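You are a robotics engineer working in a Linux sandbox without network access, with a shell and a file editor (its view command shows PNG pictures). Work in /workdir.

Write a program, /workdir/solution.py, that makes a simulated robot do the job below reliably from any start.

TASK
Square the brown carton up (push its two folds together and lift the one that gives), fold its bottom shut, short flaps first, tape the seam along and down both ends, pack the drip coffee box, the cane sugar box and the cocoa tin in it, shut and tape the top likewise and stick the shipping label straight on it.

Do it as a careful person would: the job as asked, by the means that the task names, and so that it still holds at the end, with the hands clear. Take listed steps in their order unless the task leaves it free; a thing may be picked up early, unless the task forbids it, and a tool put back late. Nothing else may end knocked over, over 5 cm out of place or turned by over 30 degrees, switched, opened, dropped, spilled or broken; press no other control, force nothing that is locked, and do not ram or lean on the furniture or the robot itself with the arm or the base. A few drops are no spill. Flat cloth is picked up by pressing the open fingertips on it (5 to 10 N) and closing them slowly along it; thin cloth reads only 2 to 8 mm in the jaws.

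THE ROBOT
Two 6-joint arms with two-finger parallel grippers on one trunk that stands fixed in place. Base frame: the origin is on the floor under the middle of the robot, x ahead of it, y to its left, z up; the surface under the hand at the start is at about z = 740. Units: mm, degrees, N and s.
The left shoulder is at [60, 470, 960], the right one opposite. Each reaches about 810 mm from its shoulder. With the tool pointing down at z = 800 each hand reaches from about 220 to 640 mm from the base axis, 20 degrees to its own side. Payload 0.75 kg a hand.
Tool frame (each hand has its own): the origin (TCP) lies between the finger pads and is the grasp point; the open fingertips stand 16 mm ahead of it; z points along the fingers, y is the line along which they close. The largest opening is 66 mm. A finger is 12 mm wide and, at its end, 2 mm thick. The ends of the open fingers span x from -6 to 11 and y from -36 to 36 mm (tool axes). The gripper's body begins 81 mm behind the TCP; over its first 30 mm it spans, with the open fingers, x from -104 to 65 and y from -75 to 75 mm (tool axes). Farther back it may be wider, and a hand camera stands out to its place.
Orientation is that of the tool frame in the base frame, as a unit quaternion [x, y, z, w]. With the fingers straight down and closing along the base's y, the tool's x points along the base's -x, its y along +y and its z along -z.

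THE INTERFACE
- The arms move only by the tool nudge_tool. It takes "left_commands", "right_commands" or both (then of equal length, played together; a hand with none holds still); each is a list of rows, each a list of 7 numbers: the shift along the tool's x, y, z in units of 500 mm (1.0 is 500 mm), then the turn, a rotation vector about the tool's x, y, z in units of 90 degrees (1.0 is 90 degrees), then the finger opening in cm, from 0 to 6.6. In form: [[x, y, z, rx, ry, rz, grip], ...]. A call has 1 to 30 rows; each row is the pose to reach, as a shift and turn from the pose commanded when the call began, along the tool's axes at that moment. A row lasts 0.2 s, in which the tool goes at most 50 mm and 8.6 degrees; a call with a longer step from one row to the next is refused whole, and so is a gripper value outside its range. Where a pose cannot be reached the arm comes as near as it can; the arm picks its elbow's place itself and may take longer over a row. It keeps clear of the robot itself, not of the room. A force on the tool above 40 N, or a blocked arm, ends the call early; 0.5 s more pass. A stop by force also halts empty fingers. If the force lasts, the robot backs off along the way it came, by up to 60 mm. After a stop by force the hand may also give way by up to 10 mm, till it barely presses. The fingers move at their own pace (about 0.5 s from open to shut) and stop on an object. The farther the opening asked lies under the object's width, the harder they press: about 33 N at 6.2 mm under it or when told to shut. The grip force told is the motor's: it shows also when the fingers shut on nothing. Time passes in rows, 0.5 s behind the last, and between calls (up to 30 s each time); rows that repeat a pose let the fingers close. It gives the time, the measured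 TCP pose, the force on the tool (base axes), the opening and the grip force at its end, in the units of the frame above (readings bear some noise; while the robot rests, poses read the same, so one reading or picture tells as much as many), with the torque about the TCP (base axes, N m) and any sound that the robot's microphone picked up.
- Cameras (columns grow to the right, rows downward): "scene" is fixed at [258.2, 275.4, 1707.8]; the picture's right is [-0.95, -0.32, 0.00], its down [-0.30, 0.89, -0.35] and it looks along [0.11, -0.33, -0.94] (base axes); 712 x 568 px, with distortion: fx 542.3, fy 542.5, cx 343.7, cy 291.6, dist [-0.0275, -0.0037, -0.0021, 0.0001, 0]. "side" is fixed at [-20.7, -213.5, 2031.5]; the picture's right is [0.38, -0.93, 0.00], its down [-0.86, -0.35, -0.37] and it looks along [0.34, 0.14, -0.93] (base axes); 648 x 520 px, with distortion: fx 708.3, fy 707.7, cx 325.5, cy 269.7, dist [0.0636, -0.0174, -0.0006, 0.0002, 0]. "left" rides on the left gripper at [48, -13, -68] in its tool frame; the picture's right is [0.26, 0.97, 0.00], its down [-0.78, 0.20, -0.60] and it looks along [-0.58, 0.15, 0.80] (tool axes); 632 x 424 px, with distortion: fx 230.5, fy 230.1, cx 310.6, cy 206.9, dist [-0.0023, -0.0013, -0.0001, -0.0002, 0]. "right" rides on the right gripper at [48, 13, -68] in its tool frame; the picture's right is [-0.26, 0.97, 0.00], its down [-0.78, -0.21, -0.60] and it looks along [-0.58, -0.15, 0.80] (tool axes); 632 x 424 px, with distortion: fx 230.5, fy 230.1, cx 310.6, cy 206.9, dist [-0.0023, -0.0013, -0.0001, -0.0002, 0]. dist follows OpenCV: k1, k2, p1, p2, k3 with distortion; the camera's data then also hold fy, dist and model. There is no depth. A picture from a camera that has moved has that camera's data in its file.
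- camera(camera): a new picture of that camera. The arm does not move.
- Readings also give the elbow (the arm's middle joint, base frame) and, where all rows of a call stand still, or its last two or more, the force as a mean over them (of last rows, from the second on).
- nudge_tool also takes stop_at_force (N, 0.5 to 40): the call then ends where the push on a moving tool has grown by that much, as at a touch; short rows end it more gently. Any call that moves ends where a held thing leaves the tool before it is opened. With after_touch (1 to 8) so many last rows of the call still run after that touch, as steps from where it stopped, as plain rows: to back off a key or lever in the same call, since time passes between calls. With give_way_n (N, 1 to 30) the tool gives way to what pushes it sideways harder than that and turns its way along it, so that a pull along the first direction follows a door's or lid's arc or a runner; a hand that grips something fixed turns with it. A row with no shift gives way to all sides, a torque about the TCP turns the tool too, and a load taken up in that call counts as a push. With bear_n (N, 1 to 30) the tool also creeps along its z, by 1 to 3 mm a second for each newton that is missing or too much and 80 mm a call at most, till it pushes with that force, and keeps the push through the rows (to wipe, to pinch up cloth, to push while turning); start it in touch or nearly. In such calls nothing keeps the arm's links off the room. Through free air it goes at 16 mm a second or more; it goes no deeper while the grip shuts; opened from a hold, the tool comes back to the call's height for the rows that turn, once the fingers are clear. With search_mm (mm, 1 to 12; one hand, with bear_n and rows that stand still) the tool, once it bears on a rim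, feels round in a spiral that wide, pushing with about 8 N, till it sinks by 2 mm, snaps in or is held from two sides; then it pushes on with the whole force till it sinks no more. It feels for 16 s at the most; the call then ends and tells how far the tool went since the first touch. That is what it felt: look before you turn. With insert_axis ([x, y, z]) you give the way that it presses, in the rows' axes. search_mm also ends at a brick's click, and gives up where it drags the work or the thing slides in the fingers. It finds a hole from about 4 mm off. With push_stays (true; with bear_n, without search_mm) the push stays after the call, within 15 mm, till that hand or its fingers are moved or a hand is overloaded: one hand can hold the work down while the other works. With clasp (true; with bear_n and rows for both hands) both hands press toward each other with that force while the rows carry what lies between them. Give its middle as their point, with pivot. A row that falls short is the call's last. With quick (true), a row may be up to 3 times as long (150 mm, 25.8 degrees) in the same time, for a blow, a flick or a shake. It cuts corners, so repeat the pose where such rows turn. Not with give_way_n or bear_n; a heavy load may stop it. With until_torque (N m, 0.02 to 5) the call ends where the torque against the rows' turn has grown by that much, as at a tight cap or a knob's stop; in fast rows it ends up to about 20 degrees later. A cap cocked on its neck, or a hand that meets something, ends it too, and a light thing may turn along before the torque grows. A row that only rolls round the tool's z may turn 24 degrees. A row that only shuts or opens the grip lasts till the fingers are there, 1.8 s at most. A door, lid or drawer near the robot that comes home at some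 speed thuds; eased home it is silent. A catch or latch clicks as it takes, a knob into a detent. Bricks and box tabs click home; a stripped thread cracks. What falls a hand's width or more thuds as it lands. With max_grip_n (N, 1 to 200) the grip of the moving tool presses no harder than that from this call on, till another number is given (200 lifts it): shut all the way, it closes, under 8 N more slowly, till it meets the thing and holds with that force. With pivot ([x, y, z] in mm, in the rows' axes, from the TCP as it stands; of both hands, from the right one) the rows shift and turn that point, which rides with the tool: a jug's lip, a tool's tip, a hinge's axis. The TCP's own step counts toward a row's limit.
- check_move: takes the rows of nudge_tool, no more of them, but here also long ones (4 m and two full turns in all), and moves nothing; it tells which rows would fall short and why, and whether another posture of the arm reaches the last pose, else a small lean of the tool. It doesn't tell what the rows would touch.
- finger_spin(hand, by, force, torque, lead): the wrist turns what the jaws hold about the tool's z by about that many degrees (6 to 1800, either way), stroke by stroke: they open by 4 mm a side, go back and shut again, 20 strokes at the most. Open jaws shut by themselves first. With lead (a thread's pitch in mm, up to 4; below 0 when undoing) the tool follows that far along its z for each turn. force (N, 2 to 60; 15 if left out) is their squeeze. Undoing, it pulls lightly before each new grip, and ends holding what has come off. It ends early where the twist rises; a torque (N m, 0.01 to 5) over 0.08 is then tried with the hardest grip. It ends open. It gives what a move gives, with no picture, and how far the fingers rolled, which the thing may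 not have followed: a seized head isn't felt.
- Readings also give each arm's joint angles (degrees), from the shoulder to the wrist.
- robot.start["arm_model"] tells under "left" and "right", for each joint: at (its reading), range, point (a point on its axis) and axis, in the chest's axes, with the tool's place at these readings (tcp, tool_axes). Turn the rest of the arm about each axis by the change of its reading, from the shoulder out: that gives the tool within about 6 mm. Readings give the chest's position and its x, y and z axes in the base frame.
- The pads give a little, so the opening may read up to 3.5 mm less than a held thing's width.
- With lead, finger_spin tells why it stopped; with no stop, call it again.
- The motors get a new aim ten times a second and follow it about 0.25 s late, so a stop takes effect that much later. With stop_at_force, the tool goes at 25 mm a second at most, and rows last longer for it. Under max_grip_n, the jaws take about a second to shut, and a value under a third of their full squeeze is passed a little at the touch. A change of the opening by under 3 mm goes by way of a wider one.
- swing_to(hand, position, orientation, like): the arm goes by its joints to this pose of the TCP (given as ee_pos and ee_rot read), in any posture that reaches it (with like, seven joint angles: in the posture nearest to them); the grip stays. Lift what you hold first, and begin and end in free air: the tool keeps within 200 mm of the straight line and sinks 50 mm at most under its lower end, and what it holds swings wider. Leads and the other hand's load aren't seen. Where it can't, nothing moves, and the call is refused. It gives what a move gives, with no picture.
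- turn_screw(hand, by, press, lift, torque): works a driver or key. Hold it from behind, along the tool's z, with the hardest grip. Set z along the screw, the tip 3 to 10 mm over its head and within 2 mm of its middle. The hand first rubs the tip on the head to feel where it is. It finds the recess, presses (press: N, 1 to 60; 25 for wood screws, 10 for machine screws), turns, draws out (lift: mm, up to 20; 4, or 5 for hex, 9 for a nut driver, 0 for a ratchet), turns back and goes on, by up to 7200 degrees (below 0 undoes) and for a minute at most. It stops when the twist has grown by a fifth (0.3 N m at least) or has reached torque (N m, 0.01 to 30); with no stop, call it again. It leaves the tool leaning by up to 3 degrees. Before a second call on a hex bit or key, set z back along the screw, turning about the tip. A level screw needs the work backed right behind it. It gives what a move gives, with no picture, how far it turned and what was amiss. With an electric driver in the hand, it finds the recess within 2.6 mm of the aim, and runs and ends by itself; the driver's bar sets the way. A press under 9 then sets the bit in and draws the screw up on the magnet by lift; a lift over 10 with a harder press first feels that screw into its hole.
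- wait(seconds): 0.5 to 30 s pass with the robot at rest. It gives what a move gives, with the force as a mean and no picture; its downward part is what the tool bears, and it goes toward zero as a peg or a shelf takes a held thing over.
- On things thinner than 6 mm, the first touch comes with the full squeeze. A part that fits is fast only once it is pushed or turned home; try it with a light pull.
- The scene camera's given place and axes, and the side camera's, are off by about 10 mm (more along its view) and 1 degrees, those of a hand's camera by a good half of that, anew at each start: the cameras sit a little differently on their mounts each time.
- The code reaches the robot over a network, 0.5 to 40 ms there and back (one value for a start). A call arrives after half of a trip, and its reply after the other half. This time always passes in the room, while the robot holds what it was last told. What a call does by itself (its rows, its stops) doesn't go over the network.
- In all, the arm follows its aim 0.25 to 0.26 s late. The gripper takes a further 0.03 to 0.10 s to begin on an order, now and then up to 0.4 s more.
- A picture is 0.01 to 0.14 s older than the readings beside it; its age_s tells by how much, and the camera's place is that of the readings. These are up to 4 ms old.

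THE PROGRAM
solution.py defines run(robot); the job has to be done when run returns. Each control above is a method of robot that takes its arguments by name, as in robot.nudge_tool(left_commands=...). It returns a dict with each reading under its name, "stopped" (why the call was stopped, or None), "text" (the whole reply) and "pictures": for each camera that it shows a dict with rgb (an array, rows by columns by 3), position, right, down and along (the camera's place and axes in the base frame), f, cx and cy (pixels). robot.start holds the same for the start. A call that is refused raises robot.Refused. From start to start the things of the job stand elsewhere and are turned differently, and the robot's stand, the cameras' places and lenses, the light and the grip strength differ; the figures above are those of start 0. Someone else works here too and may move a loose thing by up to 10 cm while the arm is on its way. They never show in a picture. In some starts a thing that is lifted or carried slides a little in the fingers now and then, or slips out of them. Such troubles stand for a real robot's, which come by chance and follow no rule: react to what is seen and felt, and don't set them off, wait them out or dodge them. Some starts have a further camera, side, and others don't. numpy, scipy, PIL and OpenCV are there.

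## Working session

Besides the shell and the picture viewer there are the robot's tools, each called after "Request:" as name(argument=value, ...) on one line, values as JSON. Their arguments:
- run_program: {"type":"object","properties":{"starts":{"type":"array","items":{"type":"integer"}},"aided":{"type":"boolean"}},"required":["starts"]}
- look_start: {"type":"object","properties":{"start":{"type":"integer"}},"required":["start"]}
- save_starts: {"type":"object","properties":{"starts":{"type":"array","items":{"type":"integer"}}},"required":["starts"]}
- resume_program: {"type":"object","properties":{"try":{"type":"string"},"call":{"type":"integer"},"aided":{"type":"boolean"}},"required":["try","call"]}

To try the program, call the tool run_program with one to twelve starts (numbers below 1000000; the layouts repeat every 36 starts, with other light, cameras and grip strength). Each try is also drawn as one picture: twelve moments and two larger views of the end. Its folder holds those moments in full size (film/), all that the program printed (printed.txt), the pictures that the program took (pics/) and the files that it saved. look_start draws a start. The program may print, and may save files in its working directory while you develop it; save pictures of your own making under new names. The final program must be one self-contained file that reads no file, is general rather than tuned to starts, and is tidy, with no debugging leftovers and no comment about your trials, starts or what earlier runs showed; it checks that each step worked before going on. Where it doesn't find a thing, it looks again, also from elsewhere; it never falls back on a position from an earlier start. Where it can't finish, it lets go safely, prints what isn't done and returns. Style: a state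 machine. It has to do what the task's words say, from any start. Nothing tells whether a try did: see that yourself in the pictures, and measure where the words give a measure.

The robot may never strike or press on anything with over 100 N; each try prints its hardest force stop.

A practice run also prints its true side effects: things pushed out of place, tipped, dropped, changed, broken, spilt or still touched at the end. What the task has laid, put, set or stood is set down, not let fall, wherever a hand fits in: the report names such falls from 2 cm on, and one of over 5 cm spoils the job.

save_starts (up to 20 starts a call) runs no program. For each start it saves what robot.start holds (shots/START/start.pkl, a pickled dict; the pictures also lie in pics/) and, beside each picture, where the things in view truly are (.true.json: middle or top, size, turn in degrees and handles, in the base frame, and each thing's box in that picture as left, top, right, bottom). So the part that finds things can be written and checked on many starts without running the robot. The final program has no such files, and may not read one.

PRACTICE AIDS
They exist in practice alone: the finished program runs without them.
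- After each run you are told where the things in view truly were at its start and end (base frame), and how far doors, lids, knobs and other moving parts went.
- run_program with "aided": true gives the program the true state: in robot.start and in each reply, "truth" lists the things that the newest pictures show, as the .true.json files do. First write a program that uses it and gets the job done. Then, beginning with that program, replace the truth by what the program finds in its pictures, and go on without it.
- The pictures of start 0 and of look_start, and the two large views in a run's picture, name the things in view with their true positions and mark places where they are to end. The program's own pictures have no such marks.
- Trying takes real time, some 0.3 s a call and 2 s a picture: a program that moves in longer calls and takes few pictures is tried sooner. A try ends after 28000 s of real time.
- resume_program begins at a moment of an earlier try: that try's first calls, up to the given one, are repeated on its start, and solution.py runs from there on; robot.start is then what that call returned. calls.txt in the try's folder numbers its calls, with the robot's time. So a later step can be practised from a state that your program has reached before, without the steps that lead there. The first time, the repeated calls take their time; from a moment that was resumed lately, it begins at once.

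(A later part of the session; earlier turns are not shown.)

```bash
cd /workdir; cat src/f_folding.py src/g_taping.py
```

```text
# ------------------------------------------------------------------------------- handling the carton

def slide(hands, start, end, top):
    """Drag the carton over the table under the right hand's open fingertips."""
    arm, twist = hands.right, wrap(end.heading - start.heading, 180)
    own = heading_of((start.origin + end.origin) / 2 - arm.shoulder)
    places = [start.origin, end.origin]
    if norm(end.origin - start.origin) < 4 * abs(twist):
        places.insert(1, (start.origin + end.origin) / 2 + start.v * np.sign(400 - start.origin[0] or 1) * 35)
    drags = [3 * unit(b - a) for a, b in itertools.pairwise(places)]

    def path(pitch):
        def on(k, height, push=NONE):
            heading = own + twist * (k / (len(places) - 1) - 0.5)
            return arm.pose(places[k] * LEVEL + (top + height) * Z, pitch, heading, push=push, tip=LOWER_EDGE)

        last = len(drags)
        dragging = [on(k + j, 0, drag - 10 * Z) for k, drag in enumerate(drags) for j in (0, 1)]
        return [on(0, 90), on(0, 12), on(0, 0, -10 * Z), *dragging, on(last, 0, -10 * Z), on(last, 12), on(last, 90)]

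    arm.tip = LOWER_EDGE
    poses = hands.enter(arm, [path(pitch) for pitch in (80, 65, 50)])
    hands.move(right=poses[:2])
    hands.move(right=poses[2:-1], step=9)
    hands.move(right=poses[-1])


def spring_open(hands, flat):
    """Push the flat carton's two folds together and lift the right one. Returns the crease that stays on the table."""
    left, right = hands.arms
    u = flat.u

    def at_folds(left_u, left_z, right_u, right_z, push=0):
        return (left.pose(flat.at(left_u, 0, left_z), 68, flat.heading, 0, 0, push * u, LOWER_EDGE),
                right.pose(flat.at(right_u, 0, right_z), 58, flat.heading + 180, 0, 0, -push * u, LOWER_EDGE))

    left.tip = right.tip = LOWER_EDGE
    for arm, over, down in zip(hands.arms, at_folds(-194, 830, 200, 830), at_folds(-194, 752, 200, 752)):
        hands.enter(arm, [[over, down]])
    hands.move(*at_folds(-194, 752, 200, 752))
    hands.move(*at_folds(-194, TABLE - 6, 200, TABLE - 6), step=6)
    low, high = hands.tip(left)[2] - 3, hands.tip(right)[2] + 3
    hands.move(*at_folds(-194, low, 200, high))
    hands.move(*at_folds(-186, low, 180, high), step=6)
    near, far = ((hands.tip(arm) - flat.origin) @ u for arm in hands.arms)
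    hands.move(*at_folds(near, low, far, high, 21))
    hands.move(*at_folds(near, low, far - 4, high + 24, 21), step=4)
    if (hands.tip(right) - hands.tip(left)) @ u < 335:
        raise Setback("a fingertip slipped off a fold")
    return flat.at(34, 0, low + 5.5)


def bend_over(hands, crease, heading, start):
    """With a fingertip at each fold, open the carton far past square, so that it springs back to square."""
    left, right = hands.arms
    u, most = toward(heading), 135

    def squeeze(angle, lift, left_pitch, right_pitch, push):
        (ca, sa), (cb, sb) = cos_sin(lift), cos_sin(angle - lift)
        a, b = crease + 210 * (sa * Z - ca * u), crease + 150 * (sb * Z + cb * u)
        along, outside = unit(b - a), 1 + min(angle, 90) / 30
        return (left.pose(a - outside * along, left_pitch, heading, 0, 0, push * along, UPPER_EDGE),
                right.pose(b + outside * along, right_pitch, heading + 180, 0, 0, -push * along, UPPER_EDGE))

    left.tip = right.tip = UPPER_EDGE
    there = [squeeze(t, ramp(t, (50, 0), (most, 40)), ramp(t, (15, 68), (60, 45), (most, 15)), ramp(t, (30, 58), (most, 30)),
                     ramp(t, (10, 17), (25, 12), (45, 10), (90, 5), (most, 4))) for t in np.arange(start + 4, most + 1, 4)]
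    back = [squeeze(t, ramp(t, (94, 0), (most, 40)), ramp(t, (100, 42), (most, 15)), 30, ramp(t, (90, 0), (most, 4)))
            for t in range(most - 4, 89, -4)]
    if start > 20:
        for arm, pose, side in zip(hands.arms, there[0], (-u, u)):
            outside = pose.pushing(NONE).shifted(20 * side + 4 * Z)
            hands.enter(arm, [[outside.shifted(90 * Z), outside]])
        hands.move(*(arm.goal.shifted(-90 * Z) for arm in hands.arms))
        hands.move(*there[0], step=6)
    for first in range(0, len(there), 5):
        hands.move(*zip(*there[first:first + 5]), step=30)
    hands.wait(5)
    hands.move(*zip(*back), step=30)
    hands.move(left.goal.pushing(NONE).shifted(25 * Z - 40 * u), right.goal.pushing(NONE).shifted(50 * u), step=10)
    hands.move(left.goal.shifted(130 * Z - 30 * u), right.goal.shifted(60 * Z + 30 * u), step=30)


def clasp_path(arm, keys, roll):
    """One hand's way while the carton is carried between the open fingertips of both. A key holds the carton's
    middle (x, y, z), its heading, how far it is turned about its length, and the hand's pitch."""
    side, held = -arm.sign, []
    for *middle, heading, turned, pitch in [keys[0], *between(keys, lambda d: max(norm(d[:3]) / 20, *abs(d[3:]) / 5))]:
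        inward, co = side * toward(heading), cos_sin(side * turned + roll)[0]
        R = pitched(heading_of(inward), 0, side * turned + roll) @ turn(pitch * co / max(co * co, 0.5) * Y)
        held.append(Pose(vec(*middle) - 108 * inward - R @ TIP, R, OPEN, 15 * inward))
    (first, into), (last, out) = ((pose.pushing(NONE), unit(pose.push)) for pose in (held[0], held[-1]))
    return [first.shifted(70 * Z - 32 * into), first.shifted(-30 * into), first, *held,
            last, last.shifted(-25 * out), last.shifted(200 * Z - 35 * out)]


def clasp_and_carry(hands, options):
    """Carry the carton by its end walls. An option holds the keys and the rolls that the hands may begin with."""
    for arm in hands.arms:
        arm.tip = TIP
    plans = max(([hands.plan(arm, [clasp_path(arm, keys, roll) for roll in rolls]) for arm in hands.arms]
                 for keys, rolls in options), key=lambda pair: min(plan.room for plan in pair))
    left, right = (hands.enter(arm, [plan.path] if plan.path else []) for arm, plan in zip(hands.arms, plans))
    for k in (1, 2, 3):
        hands.move(left[k], right[k], step=15)
    for first in range(4, len(left) - 3, 12):
        hands.move(left[first:min(first + 12, len(left) - 3)], right[first:min(first + 12, len(left) - 3)], step=30)
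        if norm(hands.tip(hands.right) - hands.tip(hands.left)) < 185:
            raise Setback("the carton slipped from the hands")
    for k in (-3, -2, -1):
        hands.move(left[k], right[k], step=15 if k < -1 else 30)


def both_ends(hands, box, script):
    """Let each hand work on its end of the carton. script(pose, end, flip) gives the legs of a hand's way, each with
    the time to wait after it; pose is the arm's, with its heading set; flip is the roll that the hand works at."""
    chosen = []
    for arm, end, heading in ((hands.left, -1, None), (hands.right, 1, box.heading + 168)):
        def pose(point, pitch, roll, grip, push=NONE, tip=TIP, arm=arm, heading=heading):
            return arm.pose(point, pitch, heading, roll, grip, push, tip)

        arm.tip = TIP
        scripts = [script(pose, end, flip) for flip in (0, 180)]
        paths = [[pose for leg, _ in legs for pose in leg] for legs in scripts]
        path = hands.enter(arm, paths)
        chosen.append(scripts[path is paths[1]])
    for (left, dwell), (right, _) in zip(*chosen):
        hands.move(left, right, step=15)
        if dwell:
            hands.wait(dwell)


def splay_flaps(hands, box, flaps):
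    """Bend all four upper flaps outward; box is at the height of the short flaps' creases."""
    def script(pose, end, flip):
        def bend(out, half, pitches, leaning):
            def on(angle, off=0):
                co, si = cos_sin(angle)
                normal = out * co + Z * si
                point = box.origin + out * (half - 56 * si) + Z * (6 + 56 * co) - normal * (4 + off)
                push = normal * np.clip(-angle / 8, 0, 3.5) * (off == 0)
                return pose(point, ramp(angle, (-55, pitches[0]), (0, pitches[1])), flip, 0, push)

            start = max(leaning, 0)
            return [([on(start, 18).shifted(55 * Z)], 0), ([on(start, 18), on(start)], 0),
                    ([on(t) for t in np.linspace(start, -55, 14)], 3),
                    ([on(-27, 3), on(-5, 12), on(-5, 12).shifted(70 * Z)], 0)]

        return (bend(-end * box.v, HALF_WIDTH, (62, 62), max(flaps[2:]))
                + bend(end * box.u, HALF_LENGTH, (58, 72), max(flaps[:2])))

    both_ends(hands, box, script)


def fold_flaps(hands, box, flaps, deepest):
    """Crease the short flaps in; then, with one finger holding a short flap down, roll the other finger over a long
    flap; then crease the long flaps. They spring back partly and hold the short ones under them."""
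    start, lane = min(*flaps[:2], 0), (68 if max(flaps[2:]) < -10 else 44)

    def script(pose, end, flip):
        out = -end * box.v

        def short(angle, off=0):
            co, si = cos_sin(angle)
            normal = end * box.u * co + Z * si
            return pose(box.at(end * (HALF_LENGTH - 48 * si), 0, 48 * co) + normal * (3 + off),
                        ramp(angle, (-30, 22), (0, 28), (90, 40), (114, 48)), flip, 40,
                        -normal * min(4, (angle - start) / 20) * (off == 0))

        def inner(u, z, roll, down=0, inward=0, v=25):
            return pose(box.at(end * u, -end * v, z), 31, flip + roll, OPEN, -down * Z - inward * out,
                        TIP + (34 if flip else -34) * Y)

        def pinch(u, inner_v, angle, radius, down, inward):
            co, si = cos_sin(angle)
            outer_v, outer_z = HALF_WIDTH - radius * si + 2 * co, 3.5 + radius * co + 2 * si
            across, up = outer_v - inner_v, (outer_z + 3) / cos_sin(31)[0]
            return pose(box.at(end * u, -end * (inner_v + outer_v) / 2, (outer_z - 3) / 2), 31,
                        flip + math.degrees(math.atan2(up, across)), min(math.hypot(across, up) - 3, OPEN),
                        -down * Z - inward * out)

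        def long(angle, off=0):
            co, si = cos_sin(angle)
            normal, radius = out * co + Z * si, ramp(angle, (30, 58), (90, 48))
            return pose(box.at(end * 25, -end * (HALF_WIDTH - radius * si), 3.5 + radius * co) + normal * (3 + off), 52,
                        flip, 0, -normal * ramp(angle, (25, 1), (60, 5.5), (90, 8)) * (off == 0))

        rolling = [inner(70, -3, roll, ramp(roll, (30, 2), (78, 3.5)), ramp(roll, (30, 0), (50, 2.8), (78, 3.6)))
                   for roll in np.linspace(21, 78, 11)]
        pinching = [pinch(*key) for key in between([(53, 25, 38, 64, 4, 3.6), (56, 22, 52, 60, 5, 3.3),
                                                    (58, 18, 66, 58, 5, 3)], lambda change: 3)]
        return [([short(start, 35).shifted(70 * Z), short(start, 35)], 0), ([short(start, 3)], 0),
                ([short(t) for t in np.linspace(start + 5, deepest, 14)], 4),
                ([short(t, 1) for t in (100, 90, 75, 60)], 0),
                ([pose(box.at(end * 140, 0, 50), 31, flip, OPEN), inner(150, 50, 10, v=lane)], 0),
                ([inner(70, 45, 10, v=lane - 2)], 0),
                ([inner(70, 20, 10, v=lane / 2 + 14), inner(70, -3, 15, 2, lane > 50)], 0),
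                (rolling[:5], 0), (rolling[5:], 0), (pinching[:3], 0), (pinching[3:], 8),
                ([inner(70, -3, 88, 2, 2)], 0), ([inner(100, 20, 85)], 0),
                ([inner(150, 55, 60), inner(150, 110, 0), long(25, 25).shifted(50 * Z)], 0), ([long(25, 18)], 0),
                ([long(t) for t in np.linspace(25, 90, 14)], 8), ([long(90, 20), long(90, 70)], 0)]

    both_ends(hands, box, script)


def hold_shut(hands, box):
    """Press both long flaps down, with one of the left hand's fingertips on each."""
    arm = hands.left
    arm.tip = TIP
    path = hands.enter(arm, [[arm.pose(box.at(-40, 0, z), 45, push=-push * Z) for z, push in ((85, 0), (35, 2), (8, 7))]])
    for pose in path:
        hands.move(left=pose, step=8)


# ------------------------------------------------------------------------------------------------ taping

GUN_GRIP = (vec(-197, 33.2, -3), pitched(0, 90, 180))   # the TCP's pose in the gun's frame
GUN_MASS_CENTRE, GUN_WEIGHT = vec(-130, 45, 0), 3.5
ROLLER = 12.0
END_WALL = OUTER_LENGTH + ROLLER
DOWN_THE_END = -56


def with_gun(roller, axes, grip, push=NONE):
    return Pose(roller + axes @ grip[0], axes @ grip[1], 0, push)


def bear_gun(arm, grip):
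    arm.tip = -grip[1].T @ grip[0]
    arm.load = grip[1].T @ (GUN_MASS_CENTRE - grip[0]), GUN_WEIGHT


def gun_lift(gun, x):
    """The hand's way from where it grips the lying gun: it turns the gun on the table, rolls it up over its back
    edge, so that its weight does not twist it in the fingers, and lifts it."""
    grip = (GUN_GRIP[0] - 7 * Z, GUN_GRIP[1])
    across, edge = turn(90 * Z), vec(-106, 114, -29)
    pivot = vec(x, -470, gun.origin[2]) + across @ (edge - grip[0] * LEVEL)
    path = [with_gun(gun.origin, turn(gun.heading * Z), grip)]
    for roll in np.linspace(0, 72, 13):
        axes = across @ turn(-roll * X)
        path.append(with_gun(pivot - axes @ edge + (2 + roll / 30) * Z, axes, grip))
    return path + [path[-1].shifted(vec(10, 0, 60)), Pose(vec(520, -470, 1060), pitched(0, 0), 0, NONE)]


class TapeRun:
    """One strip of tape: up the carton's +u end, along the seam and down the other end, feeling for the edges.

    A key gives the roller's goal in the seam's plane: how far along, how high over the top, the gun's lean, and the
    push along and down."""

    def __init__(self, hands, box, grip):
        self.hands, self.arm, self.box, self.grip = hands, hands.right, box, grip
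        self.along, self.top = -box.u, box.at(z=5.5)
        self.first_gap = hands.gap(self.arm)
        self.prying = -1          # which way the push pries the fingers open
        self.offset = NONE        # where the roller was felt to be, less where the readings have it
        self.trim, self.key = 0.0, None

    def held(self):
        """The grip, turned by as much as the fingers are pried open."""
        wider = max(0, self.hands.gap(self.arm) - self.first_gap - 0.1)
        pry = self.prying * (3 * wider + min(2.5, 5 * max(0, wider - 0.15)))
        return self.grip[0], turn(pry * Z) @ self.grip[1]

    def pose(self, key):
        along, height, lean, push, press = key
        co, si = cos_sin(lean)
        x, y = -self.along * co - Z * si, Z * co - self.along * si
        roller = self.top - self.offset + self.along * along + Z * height - self.box.v * self.trim
        return with_gun(roller, np.column_stack([x, y, np.cross(x, y)]), self.held(), push * self.along - press * Z)

    @property
    def place(self):
        d = self.hands.tip(self.arm) + self.offset - self.top
        return vec(d @ self.along, d[2])

    def go(self, *keys, step=10):
        """Move through keys; tells whether the tape was heard to part."""
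        heard = len(self.hands.sounds)
        route = between([keys[0] if self.key is None else self.key, *keys],
                        lambda d: max(2, norm(d[:2]) / step, abs(d[2]) / 4))
        bear_gun(self.arm, self.held())
        self.hands.move(right=[self.pose(key) for key in route], step=max(step, 24))
        self.key = keys[-1]
        bear_gun(self.arm, self.held())
        self.trim = np.clip(0.7 * self.trim + 0.3 * self.hands.lag(self.arm) @ self.box.v, -10, 10)
        return "snap" in self.hands.sounds[heard:]

    def felt(self, axis, value):
        """Take it that the roller is at this value of an axis; returns how far off it seemed."""
        miss = self.place[axis] - value
        self.offset = self.offset - (self.along, Z)[axis] * miss
        return miss

    def settle(self, axis, key):
        for _ in range(6):
            self.go(key)
            if abs(self.felt(axis, key[axis])) < 2:
                return
        raise Setback("the roller did not find the carton")

    def roll_to_edge(self, axis, sense, keys, expected):
        """Roll on till the surface falls away, and take the roller's place from that edge."""
        before = 0
        for key in keys:
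            self.go(key)
            fell = max(0, sense * self.felt(axis, key[axis]))
            if key[1 - axis] > expected and (fell > 3.5 or fell + before > 5):
                fell += before
                break
            before = fell if fell > 1.2 else 0
        else:
            raise Setback("the roller did not find the carton's edge")
        past = math.sqrt(ROLLER ** 2 - max(0, ROLLER - fell) ** 2)
        self.felt(axis, keys[0][axis] + sense * fell)
        self.felt(1 - axis, past + (OUTER_LENGTH if axis else 0))
        self.key = (*self.place, *self.key[2:])

    def roll_on_top(self, along, lean):
        for _ in range(3):
            self.go((along, ROLLER, lean, 0.5, 5))
            stuck = self.place[0]
            if stuck > along - 8:
                self.felt(1, ROLLER)
                return
            self.key = (*self.place, lean, 0, 5)
            self.go((stuck, 24, lean, 0, 0), (stuck + 16, 24, lean, 0, 0), (stuck + 16, ROLLER, lean, 0, 5))
        raise Setback("the roller is stuck")

    def hover(self):
        self.go((-END_WALL - 5, 65, 145, 0, 0))

    def up_the_end(self):
        self.go((-END_WALL - 35, 30, 145, 0, 0), (-END_WALL - 35, DOWN_THE_END, 145, 0, 0), step=20)
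        self.go((-END_WALL - 12, DOWN_THE_END, 145, 0, 0))
        self.settle(0, (-END_WALL, DOWN_THE_END, 145, 2.5, 0))
        self.roll_to_edge(0, 1, [(-END_WALL, height, 145, 4, -0.7) for height in range(DOWN_THE_END, 40, 8)], -28)
        self.go((-110, 19, 145, 0, 0), (-106, 19, 122, 0, 0), (-97, 19, 100, 0, 0))
        self.settle(1, (-97, ROLLER, 98, 0.5, 4.5))

    def along_the_seam(self):
        """Once the tape holds the flaps, the left hand makes way and pins the carton beside the seam."""
        for along in (-83, -65, -42, -20):
            self.roll_on_top(along, 90)
        left, box, aside = self.hands.left, self.box, self.box.heading - 58
        self.hands.move(left=left.pose(box.at(-55, 0, 40), 45), step=12)
        self.hands.move(left=[left.pose(box.at(-70, 90, 60), 58, grip=0), left.pose(box.at(-60, 90, 60), 45, aside, grip=0),
                              left.pose(box.at(0, 62, 25), 32, aside, grip=0)], step=30)
        self.hands.move(left=left.pose(box.at(0, 62, 9), 32, aside, grip=0, push=-10 * Z), step=6)
        for along, lean in ((5, 76), (30, 60), (55, 44), (78, 28)):
            self.roll_on_top(along, lean)
        self.roll_to_edge(1, -1, [(along, ROLLER, 28, 1, 5) for along in range(84, 150, 6)], 85)

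    def down_the_end(self):
        """Roll down the far end and lean the gun till its blade cuts the tape."""
        self.go((END_WALL + 5, 4, 28, 0, 1), (END_WALL + 5, -4, 28, 0, 0))
        self.prying = 1
        self.settle(0, (END_WALL, -9, 28, -3, 0))
        for height in (-9, -20, -32, -44, DOWN_THE_END):
            self.go((END_WALL, height, 28, -4, 0.5))
            self.felt(0, END_WALL)
        cut = any(self.go((END_WALL, DOWN_THE_END, lean, -4, 0)) for lean in range(34, 66, 6))
        self.go((END_WALL + 40, DOWN_THE_END, self.key[2], 0, 0))
        self.go((END_WALL + 50, 70, 70, 0, 0), step=20)
        return cut
```

```bash
cd /workdir; cat src/h_job.py
```

```text
# ----------------------------------------------------------------------------------------------- the job

WORK_HEADING = -56
STRAIGHT, SPLAYED, FOLDED, SHUT = (0, 0, 0, 0), (-31, -31, -24, -24), (78, 78, 52, 52), (90, 90, 90, 90)
GRIP_DEPTH = 14
TRIES, SETBACKS = 4, 4


class Job:
    """The state machine. Each state is a method that looks, acts, checks, and returns the name of the next state."""

    def __init__(self, robot):
        self.hands = Hands(robot)
        self.eyes = Eyes(self.hands)
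        self.state = "calibrate"
        self.setbacks = Counter()
        self.todo = ["squaring the carton", "shutting the bottom", "taping the bottom",
                     *(f"packing the {name}" for name in GOODS), "shutting the top", "taping the top", "the label"]
        self.carton = vec(420, -150, -90)       # place and heading as last seen
        self.on_flaps, self.flaps = True, STRAIGHT
        self.goods = {name: Block(430, 130, 0, *good.size[:2], TABLE + good.size[2]) for name, good in GOODS.items()}
        self.label, self.gun = Frame(520, 190, 0), Frame(620, -540, 10)
        self.flat_place = self.bottom_place = self.pack_place = self.gun_way = None

    def run(self):
        while self.state:
            self.advance()
        self.clear_hands()
        if self.todo:
            print("Not done:", ", ".join(self.todo))

    def advance(self):
        try:
            self.state = getattr(self, self.state)()
        except (Setback, self.hands.robot.Refused) as setback:
            print(f"{self.state}: {setback}")
            self.setbacks[self.state, self.on_flaps] += 1
            self.clear_hands()
            if self.setbacks[self.state, self.on_flaps] >= SETBACKS:
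                self.state = None

    def done(self, step):
        if step in self.todo:
            self.todo.remove(step)

    def clear_hands(self):
        """Put down what is held, back out and go to rest, as far as that can be done."""
        hands = self.hands
        for step in (self.back_out, self.put_gun_back, *(lambda arm=arm: hands.rest(arm) for arm in hands.arms)):
            try:
                step()
            except (Setback, hands.robot.Refused) as setback:
                print("clearing the hands:", setback)

    def back_out(self):
        hands = self.hands
        low = [arm for arm in hands.arms if hands.clearance(arm, arm.q) < 20]
        for arm in hands.arms:
            arm.holding = arm.holding and hands.gap(arm) > 8
        for shift in (lambda pose: NONE, lambda pose: -30 * pose.R[:, 2], lambda pose: 90 * Z):
            if low:
                hands.move(**{arm.name: arm.goal.pushing(NONE).shifted(shift(arm.goal)) for arm in low}, step=12)

    # ---- looking for things

    def see_flat(self, arms):
        self.carton = self.eyes.locate("flat carton", lambda pictures: find(FLAT_CARTON, self.carton, pictures, 300),
                                       vec(*self.carton[:2], TABLE), 420, arms, 0.7).x
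        self.hands.blocks["carton"] = Block(*self.carton, 362, 253, TABLE + 12)
        return Frame(*self.carton)

    def see_carton(self, flaps, arms=None):
        """Find the standing carton and its flaps; returns its frame at the height of the upper short flaps' creases."""
        shape, middle = standing_carton(self.on_flaps), ON_FLAPS if self.on_flaps else ON_BOTTOM
        expected = np.r_[self.carton, 0, flaps, [0] * 4 * self.on_flaps]
        self.block_carton(flaps)
        x = self.eyes.locate("carton", lambda pictures: find(shape, expected, pictures, 250),
                             vec(*self.carton[:2], middle + 15), 400, arms or self.hands.arms, 0.7).x
        self.carton, self.flaps = vec(x[0], x[1], x[2] + x[3] / 2), x[4:8]
        self.block_carton(self.flaps)
        return Frame(*self.carton, middle + SHORT_CREASE)

    def block_carton(self, flaps):
        outward = FLAP * max(0, -cos_sin(min(flaps))[1])
        top = (ON_FLAPS if self.on_flaps else ON_BOTTOM) + LONG_CREASE + FLAP * max(cos_sin(a)[0] for a in flaps)
        self.hands.blocks["carton"] = Block(*self.carton, 2 * (OUTER_LENGTH + outward), 2 * (OUTER_WIDTH + outward), top)

    def seek_good(self, name, pictures, within=320):
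        """Seek a good as it lay last and, failing that, a box on its other side; its size is added to the unknowns."""
        good, sightings = self.goods[name], []
        length, width, height = *2 * good.half, good.top - TABLE
        for size in [(length, width, height), (length, height, width)][:1 if length == width else 2]:
            sighting = find(good_shape(name, size), vec(*good.origin[:2], good.heading), pictures, within)
            sightings.append(sighting._replace(x=np.r_[sighting.x, size], quality=sighting.quality - .05 * len(sightings)))
            if sighting.quality > 0.85:
                break
        return max(sightings, key=lambda sighting: sighting.quality)

    def see_good(self, name, sighting=None, enough=0.8):
        if sighting is None or sighting.quality < enough:
            sighting = self.eyes.locate(name, lambda pictures: self.seek_good(name, pictures),
                                        self.goods[name].at(z=TABLE + 20), 280, [self.hands.left])
        self.goods[name] = self.hands.blocks[name] = Block(*sighting.x[:5], TABLE + sighting.x[5])

    def seek_label(self, pictures):
        expected = vec(*self.label.origin[:2], self.label.heading)
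        return max((find(rigid(colour, LABEL, LABEL_HEIGHT, 180), expected, pictures, 260, on_feeder)
                    for colour in ("white", "light")), key=lambda sighting: sighting.quality)

    def see_label(self, sighting=None):
        if sighting is None or sighting.quality < 0.8:
            sighting = self.eyes.locate("label", self.seek_label, self.label.at(z=LABEL_HEIGHT), 280, [self.hands.left])
        self.label = Frame(*sighting.x[:2], wrap(sighting.x[2], 180))
        self.hands.blocks["feeder"] = Block(*self.label.at(33)[:2], self.label.heading, 118, 120, LABEL_HEIGHT)

    def seek_gun(self, pictures):
        return find(LYING_GUN, vec(*self.gun.at(*GUN_HANDLE[:2])[:2], self.gun.heading), pictures, 280)

    def see_gun(self, sighting=None):
        if sighting is None or sighting.quality < 0.7:
            sighting = self.eyes.locate("tape gun", self.seek_gun, self.gun.at(-170, 45, GUN_HEIGHT), 300,
                                        [self.hands.right], 0.7)
        self.gun = Frame(*Frame(*sighting.x).at(*-GUN_HANDLE[:2])[:2], sighting.x[2])
        self.hands.blocks["gun"] = Block(*self.gun.at(-141, 50)[:2], self.gun.heading, 307, 110, TABLE + 58)

    # ---- getting ready

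    def calibrate(self):
        for arm in self.hands.arms:
            self.hands.rest(arm)
        self.see_flat([self.hands.right])
        self.hands.rest(self.hands.right)
        self.carton = self.eyes.calibrate(self.carton)
        return "survey"

    def survey(self):
        """Find the other things, and choose places for the work that keep clear of the feeder and the gun."""
        picture = self.eyes.look(self.hands.left, vec(440, 150, TABLE), 430, VIEWS[0])
        for name in GOODS:
            self.see_good(name, self.seek_good(name, [picture]))
        self.see_label(self.seek_label([picture]))
        self.eyes.look(self.hands.left, vec(400, 300, TABLE), 400, VIEWS[3])
        self.see_gun()
        self.flat_place = self.free_place(385, -115, (-85, -75, -95), lambda place: [
            Block(*place, 392, 283), Block(*Frame(*place).at(-10)[:2], place[2], 640, 170)])
        self.bottom_place = self.free_place(378, -55, (WORK_HEADING,), lambda place: [Block(*place, 290, 230)])
        self.pack_place = self.free_place(375, -15, (WORK_HEADING,), lambda place: [Block(*place, 270, 210)])
        return "clear_table"

    def free_place(self, x, y, headings, footprints):
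        def merit(place):
            gap = min(block.gap(self.hands.blocks[name]) for block in footprints(place) for name in ("feeder", "gun"))
            return 5 * min(gap, 0) - math.hypot(1.5 * (place[0] - x), place[1] - y) - abs(place[2] - headings[0])

        return vec(*max(itertools.product(range(x - 30, x + 31, 10), range(y - 80, y + 41, 10), headings), key=merit))

    def spare_room(self, good):
        """How far a good lies from where the carton and the left hand will be, and within the left arm's easy reach."""
        flat = Frame(*self.flat_place)
        zones = [Block(*self.flat_place, 420, 300), Block(*flat.at(-230)[:2], flat.heading, 150, 190)]
        for place in (self.bottom_place, self.pack_place):
            zones.append(Block(*Frame(*place).at(-90)[:2], place[2], 400, 190))
        flaps = min(Block(*self.pack_place, *size).beside(good.origin) for size in ((300, 150), (210, 220)))
        return min(flaps - 125, 585 - norm((good.origin - self.hands.left.shoulder) * LEVEL), *map(good.gap, zones))

    def clear_table(self):
        """Move a good that is in the way to a bare spot at the left."""
        in_the_way = [name for name in GOODS if self.spare_room(self.goods[name]) < -5]
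        if not in_the_way:
            return "lay_out"
        name = min(in_the_way, key=lambda name: norm(self.goods[name].origin - self.hands.left.shoulder))
        others = [block for other, block in self.hands.blocks.items() if other != name]

        def merit(spot):
            bare = self.eyes.bare[spot.beside(self.eyes.cells) < 12].mean()
            room = min(self.spare_room(spot), spot.samples()[:, 0].min() - 270, *(spot.gap(o) - 28 for o in others), 12)
            return room + 30 * bare + (spot.origin[1] - 0.3 * spot.origin[0]) / 100

        spot = max((Block(*place, *2 * self.goods[name].half, self.goods[name].top) for place in
                    itertools.product(range(300, 580, 20), range(210, 420, 20), (-90, -45, 0))), key=merit)
        self.carry(name, lambda: Frame(*spot.origin[:2], spot.heading, TABLE), (85, 70, 55, 42), TABLE + 105)
        self.goods[name] = self.hands.blocks[name] = spot
        self.see_good(name, self.seek_good(name, [self.eyes.snap(self.hands.left)], 60), 0.6)
        return "clear_table"

    def carry(self, name, destination, pitches, clear_height, off_centre=0, slant=0):
        """Take a good from above with the left hand and set it down on destination(), a frame that is asked for again
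        just before lowering. The hand comes down slant mm along that frame from the place."""
        hands, arm = self.hands, self.hands.left

        def way(pitch, heading, target):
            def at(point, heading, grip, flatter=0, push=NONE):
                return arm.pose(point, pitch - flatter, heading, 0, grip, push)

            def high(point, heading, grip):
                return at(point * LEVEL + clear_height * Z + hold, heading, grip, ramp(pitch, (55, 0), (70, 14)))

            good = self.goods[name]
            width, hold = 2 * good.half[1], (good.top - TABLE - GRIP_DEPTH) * Z
            heading += 0 if "tin" in name else wrap(good.heading - heading, 180)
            here = good.at(z=TABLE) + hold + off_centre * toward(heading)
            there, over = target.at(off_centre) + hold, target.at(off_centre + slant) + hold
            wide, loose, turned = min(OPEN, width + 20), width + 10, target.heading
            return [at(here + 120 * Z, heading, OPEN, 12), at(here + 40 * Z, heading, OPEN), at(here, heading, wide),
                    at(here + 20 * Z, heading, 0), high(here, heading, 0), high(over, turned, 0),
                    at(over + 85 * Z, turned, 0), at(over + 14 * Z, turned, 0), at(there + 10 * Z, turned, 0),
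                    at(there, turned, 0), at(there + 18 * Z, turned, loose), at(over + 85 * Z, turned, loose),
                    high(over, turned, OPEN)]

        def approach():
            own = heading_of(self.goods[name].origin - arm.shoulder)
            swings = (0, 35, -35, 70, -70) if "tin" in name else (0, 180)
            options = [(pitch, own + swing) for pitch in pitches for swing in swings]
            paths = [way(*option, target) for option in options]
            path = hands.enter(arm, paths, ("carton", name))
            hands.move(left=path[1], step=25)
            return next(option for option, other in zip(options, paths) if other is path)[0], heading_of(path[1].R[:, 1]) - 90

        arm.tip, target = TIP, destination()
        for _ in range(TRIES):
            option, before = approach(), self.goods[name].origin
            sighting = self.seek_good(name, [self.eyes.snap(arm)], 130)
            if sighting.quality > 0.5 and norm(sighting.x[:2] - before[:2]) < 15:
                self.see_good(name, sighting, 0.5)
                break
            hands.move(left=arm.goal.shifted(80 * Z), step=25)
            self.see_good(name, sighting)
        else:
            raise Setback(f"the {name} does not stay where it was seen")
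        path, width = way(*option, target), 2 * self.goods[name].half[1]
        hands.move(left=path[1].shifted(-16 * Z).opened(path[2].grip), rows=3)
        hands.move(left=path[2], step=8)
        if hands.lag(arm)[2] > 6:
            raise Setback(f"a finger has landed on the {name}")
        hands.grip(arm, 0, 5)
        if not width - 6 < hands.gap(arm) < width + 5:
            hands.grip(arm, OPEN)
            raise Setback(f"the {name} is not in the fingers")
        arm.holding = True
        del hands.blocks[name]
        hands.move(left=path[3:6], step=25)
        path = way(*option, destination())
        hands.move(left=path[5:7], step=25)
        hands.move(left=path[7:10], step=10)
        arm.holding = False
        if hands.gap(arm) < width - 8:
            raise Setback(f"the {name} has slipped out")
        hands.grip(arm, width + 10)
        hands.move(left=path[10:], step=20)

    def lay_out(self):
        """Drag the flat carton to where both hands reach its folds."""
        self.hands.rest(self.hands.left)
        for _ in range(TRIES):
            flat = self.see_flat([self.hands.right])
            if norm(self.carton[:2] - self.flat_place[:2]) < 18 and abs(self.carton[2] - self.flat_place[2]) < 7:
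                return "square"
            slide(self.hands, flat, Frame(*self.flat_place), TABLE + 10)
        raise Setback("the flat carton does not go to its place")

    # ---- squaring and standing up

    def square(self):
        flat = Frame(*self.carton)
        bend_over(self.hands, spring_open(self.hands, flat), flat.heading, 14)
        self.carton = vec(*flat.at(-63)[:2], flat.heading)
        return "stand_up"

    def stand_up(self):
        """Turn the squared carton onto its top flaps."""
        self.hands.blocks["carton"] = Block(*self.carton, 230, 253, TABLE + 157)
        expected = np.r_[self.carton, 90]
        x = self.eyes.locate("opened carton", lambda pictures: find(TUBE, expected, pictures, 200),
                             vec(*self.carton[:2], TABLE + 80), 400, self.hands.arms, 0.7).x
        self.carton, tube = x[:3], Frame(*x[:3])
        if x[3] < 80:
            bend_over(self.hands, tube.at(105, 0, TABLE + 2.5), tube.heading, x[3])
            raise Setback("the carton had sprung back")
        self.done("squaring the carton")
        start, end = tube.at(75 * cos_sin(x[3])[0])[:2], self.bottom_place
        keys = [(*start, TABLE + 88, tube.heading, 0, 21), (*start, TABLE + 183, tube.heading, 0, 7),
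                (*(start + end[:2]) / 2, TABLE + 175, (tube.heading + end[2]) / 2, -45, 0),
                (*end[:2], ON_FLAPS + 50, end[2], -90, 3.5), (*end[:2], ON_FLAPS - 1, end[2], -90, 7)]
        clasp_and_carry(self.hands, [(keys, (45,)), (keys, (-45,))])
        self.carton, self.flaps = end, STRAIGHT
        return "shut"

    # ---- shutting and taping

    def shut(self):
        box = self.see_carton(self.flaps)
        fold_flaps(self.hands, box, self.flaps, 114 if self.on_flaps else 104)
        return "hold"

    def hold(self):
        """Check that the long flaps lie over the short ones, and hold them down."""
        box = self.see_carton(FOLDED)
        if min(self.flaps[2:]) < 25:
            return "splay"
        hold_shut(self.hands, box)
        self.see_carton(SHUT, [self.hands.right])
        if self.hands.tip(self.hands.left)[2] > box.origin[2] + 19:
            raise Setback("the flaps do not go down")
        self.done("shutting the bottom" if self.on_flaps else "shutting the top")
        return "tape"

    def take_gun(self):
        hands, arm = self.hands, self.hands.right

        def approach():
            lifts = [gun_lift(Frame(*self.gun.origin[:2], self.gun.heading, GUN_HEIGHT), x) for x in (520, 545)]
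            return hands.enter(arm, [[lift[0].shifted(130 * Z).opened(OPEN), lift[0].shifted(30 * Z).opened(44), *lift]
                                     for lift in lifts], ("gun",))

        arm.tip = TIP
        for _ in range(TRIES):
            approach()
            before = self.gun.origin
            self.see_gun(self.seek_gun([self.eyes.snap(arm)]))
            if norm(self.gun.origin - before) < 20:
                break
        _, above, *lift = approach()
        hands.move(right=above)
        hands.move(right=lift[0].shifted(-11 * Z).opened(44), step=6)
        lift = [pose.shifted((hands.tip(arm)[2] - TABLE) * Z) for pose in lift]
        hands.move(right=lift[0].opened(44), rows=3)
        hands.grip(arm, 0, 5)
        if not 16 < hands.gap(arm) < 28:
            hands.grip(arm, OPEN)
            raise Setback("the gun's handle is not in the fingers")
        arm.holding, self.gun_way = True, lift
        hands.move(right=lift[1], step=15)
        hands.move(right=lift[2:-2])
        bear_gun(arm, GUN_GRIP)
        hands.move(right=lift[-2:], step=15)

    def put_gun_back(self):
        hands, arm = self.hands, self.hands.right
        if arm.holding:
            way = self.gun_way[::-1]
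            if arm.goal.p[1] > -300:
                hands.move(right=Pose(vec(arm.goal.p[0] + 100, -300, 1080), pitched(30, 0), 0, NONE), step=30)
            hands.move(right=way[0], step=30)
            hands.move(right=way[1], step=15)
            arm.load, arm.tip = None, TIP
            hands.move(right=way[2:], step=15)
            arm.holding = False
            hands.grip(arm, 44)
            hands.move(right=arm.goal.shifted(130 * Z), step=30)
        arm.load = None

    def tape(self):
        hands, box = self.hands, Frame(*self.carton, (ON_FLAPS if self.on_flaps else ON_BOTTOM) + SHORT_CREASE)
        self.take_gun()
        strip = TapeRun(hands, box, GUN_GRIP)
        strip.hover()
        picture = self.eyes.snap(hands.right)
        picture.slack = picture.slack / 4
        sighting = fit(held_gun(hands.where(hands.right), GUN_GRIP), np.zeros(4), [picture])
        strip.grip = shifted_grip(GUN_GRIP, sighting.x)
        strip.up_the_end()
        strip.along_the_seam()
        strip.down_the_end()
        hands.move(left=hands.left.goal.pushing(NONE).shifted(70 * Z))
        hands.rest(hands.left)
        self.put_gun_back()
        return "check_tape"

    def check_tape(self):
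        self.see_carton(SHUT)
        if min(self.flaps[2:]) < 75:
            return "hold"
        self.done("taping the bottom" if self.on_flaps else "taping the top")
        return "turn_over" if self.on_flaps else "stick_label"

    # ---- packing

    def turn_over(self):
        (*start, heading), end = self.carton, self.pack_place
        high, rolls = ON_FLAPS + 55, (0, 20, -20, 45, -45, 135, -135, 160, -160, 180)
        clasp_and_carry(self.hands, [
            ([(*start, ON_FLAPS, heading, 0, pitch), (*(start + end[:2]) / 2, high, -65, 0, 10),
              (*end[:2], high, -65, way, 10), (*end[:2], ON_BOTTOM + 1, end[2], way, 25)], rolls)
            for way in (180, -180) for pitch in (15, 28)])
        self.carton, self.on_flaps, self.flaps = end, False, STRAIGHT
        return "splay"

    def splay(self):
        splay_flaps(self.hands, self.see_carton(self.flaps), self.flaps)
        self.flaps = SPLAYED
        return "shut" if self.on_flaps else "pack"

    def pack(self):
        """The two boxes go on each other in one half of the carton, the tin in the other half."""
        def destination():
            box = self.see_carton(self.flaps, [self.hands.right])
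            return Frame(*box.at(u)[:2], box.heading, floor)

        floor = TABLE + 7
        for name, u, floor, pitch, off_centre, slant in (
                ("drip coffee box", -42, floor, 85, 28, 14),
                ("cane sugar box", -42, floor + self.goods["drip coffee box"].top - TABLE, 85, 28, 14),
                ("cocoa tin", 55, floor, 70, 0, -8)):
            if f"packing the {name}" in self.todo:
                self.carry(name, destination, (pitch,), TABLE + 202, off_centre, slant)
                self.done(f"packing the {name}")
        return "shut"

    # ---- the label

    def stick_label(self):
        """Peel the label off by its free end, lay it on the top beside the seam and press it down all over."""
        hands, (left, right) = self.hands, self.hands.arms
        top = Frame(*self.carton, ON_BOTTOM + 52.5)
        left.tip = right.tip = TIP

        def way(roll):
            def at(u, z, grip, v=0, pitch=20):
                return left.pose(self.label.at(u - 50, v, LABEL_HEIGHT + z), pitch, self.label.heading, roll, grip)

            def over(u, z, grip=0):
                return left.pose(top.at(u, 40, z), 25, top.heading, roll, grip)

            return [at(-30, 70, 30), at(-30, 25, 30), at(-25, 0, 30), at(15, 0, 30), at(14, 12, 0), at(8, 30, 0),
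                    at(-10, 60, 0), at(-60, 100, 0), over(-44, 75), over(-40, 35), over(-38, 12),
                    over(-75, 12, 14), over(-120, 80, 30)]

        def finger(u, v, z, press=0):
            return right.pose(top.at(u, v, z), 55, grip=0, push=-press * Z, tip=LOWER_EDGE)

        self.see_label()
        hands.enter(right, [[finger(60, -70, 70), finger(25, 40, 1), finger(-45, 60, 1)]])
        path = hands.enter(left, [way(90), way(-90)], ("carton", "feeder"))
        hands.move(left=path[1:3], step=15)
        hands.move(left=path[3], step=8)
        hands.grip(left, 0, 5)
        hands.move(left=path[4:7], step=6)
        hands.move(left=path[7:9], step=15)
        hands.move(left=path[9], step=8)
        hands.move(left=path[10], step=5)
        hands.move(right=finger(25, 40, 30), step=30)
        hands.move(right=[finger(25, 40, 0, 4), finger(5, 40, 0, 4)], step=5)
        hands.grip(left, 14)
        hands.move(left=path[11], step=5)
        hands.move(left=path[12])
        for v in (40, 18, 62):
            hands.move(right=[finger(5, v, 8), finger(5, v, 0, 4), finger(-48, v, 0, 4), finger(-48, v, 10),
                              finger(5, v, 10), finger(5, v, 0, 4), finger(42, v, 0, 4), finger(42, v, 10)], step=8)
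        hands.move(right=finger(60, -20, 80))
        self.see_carton(SHUT)
        self.done("the label")
        return None


def run(robot):
    Job(robot).run()
```

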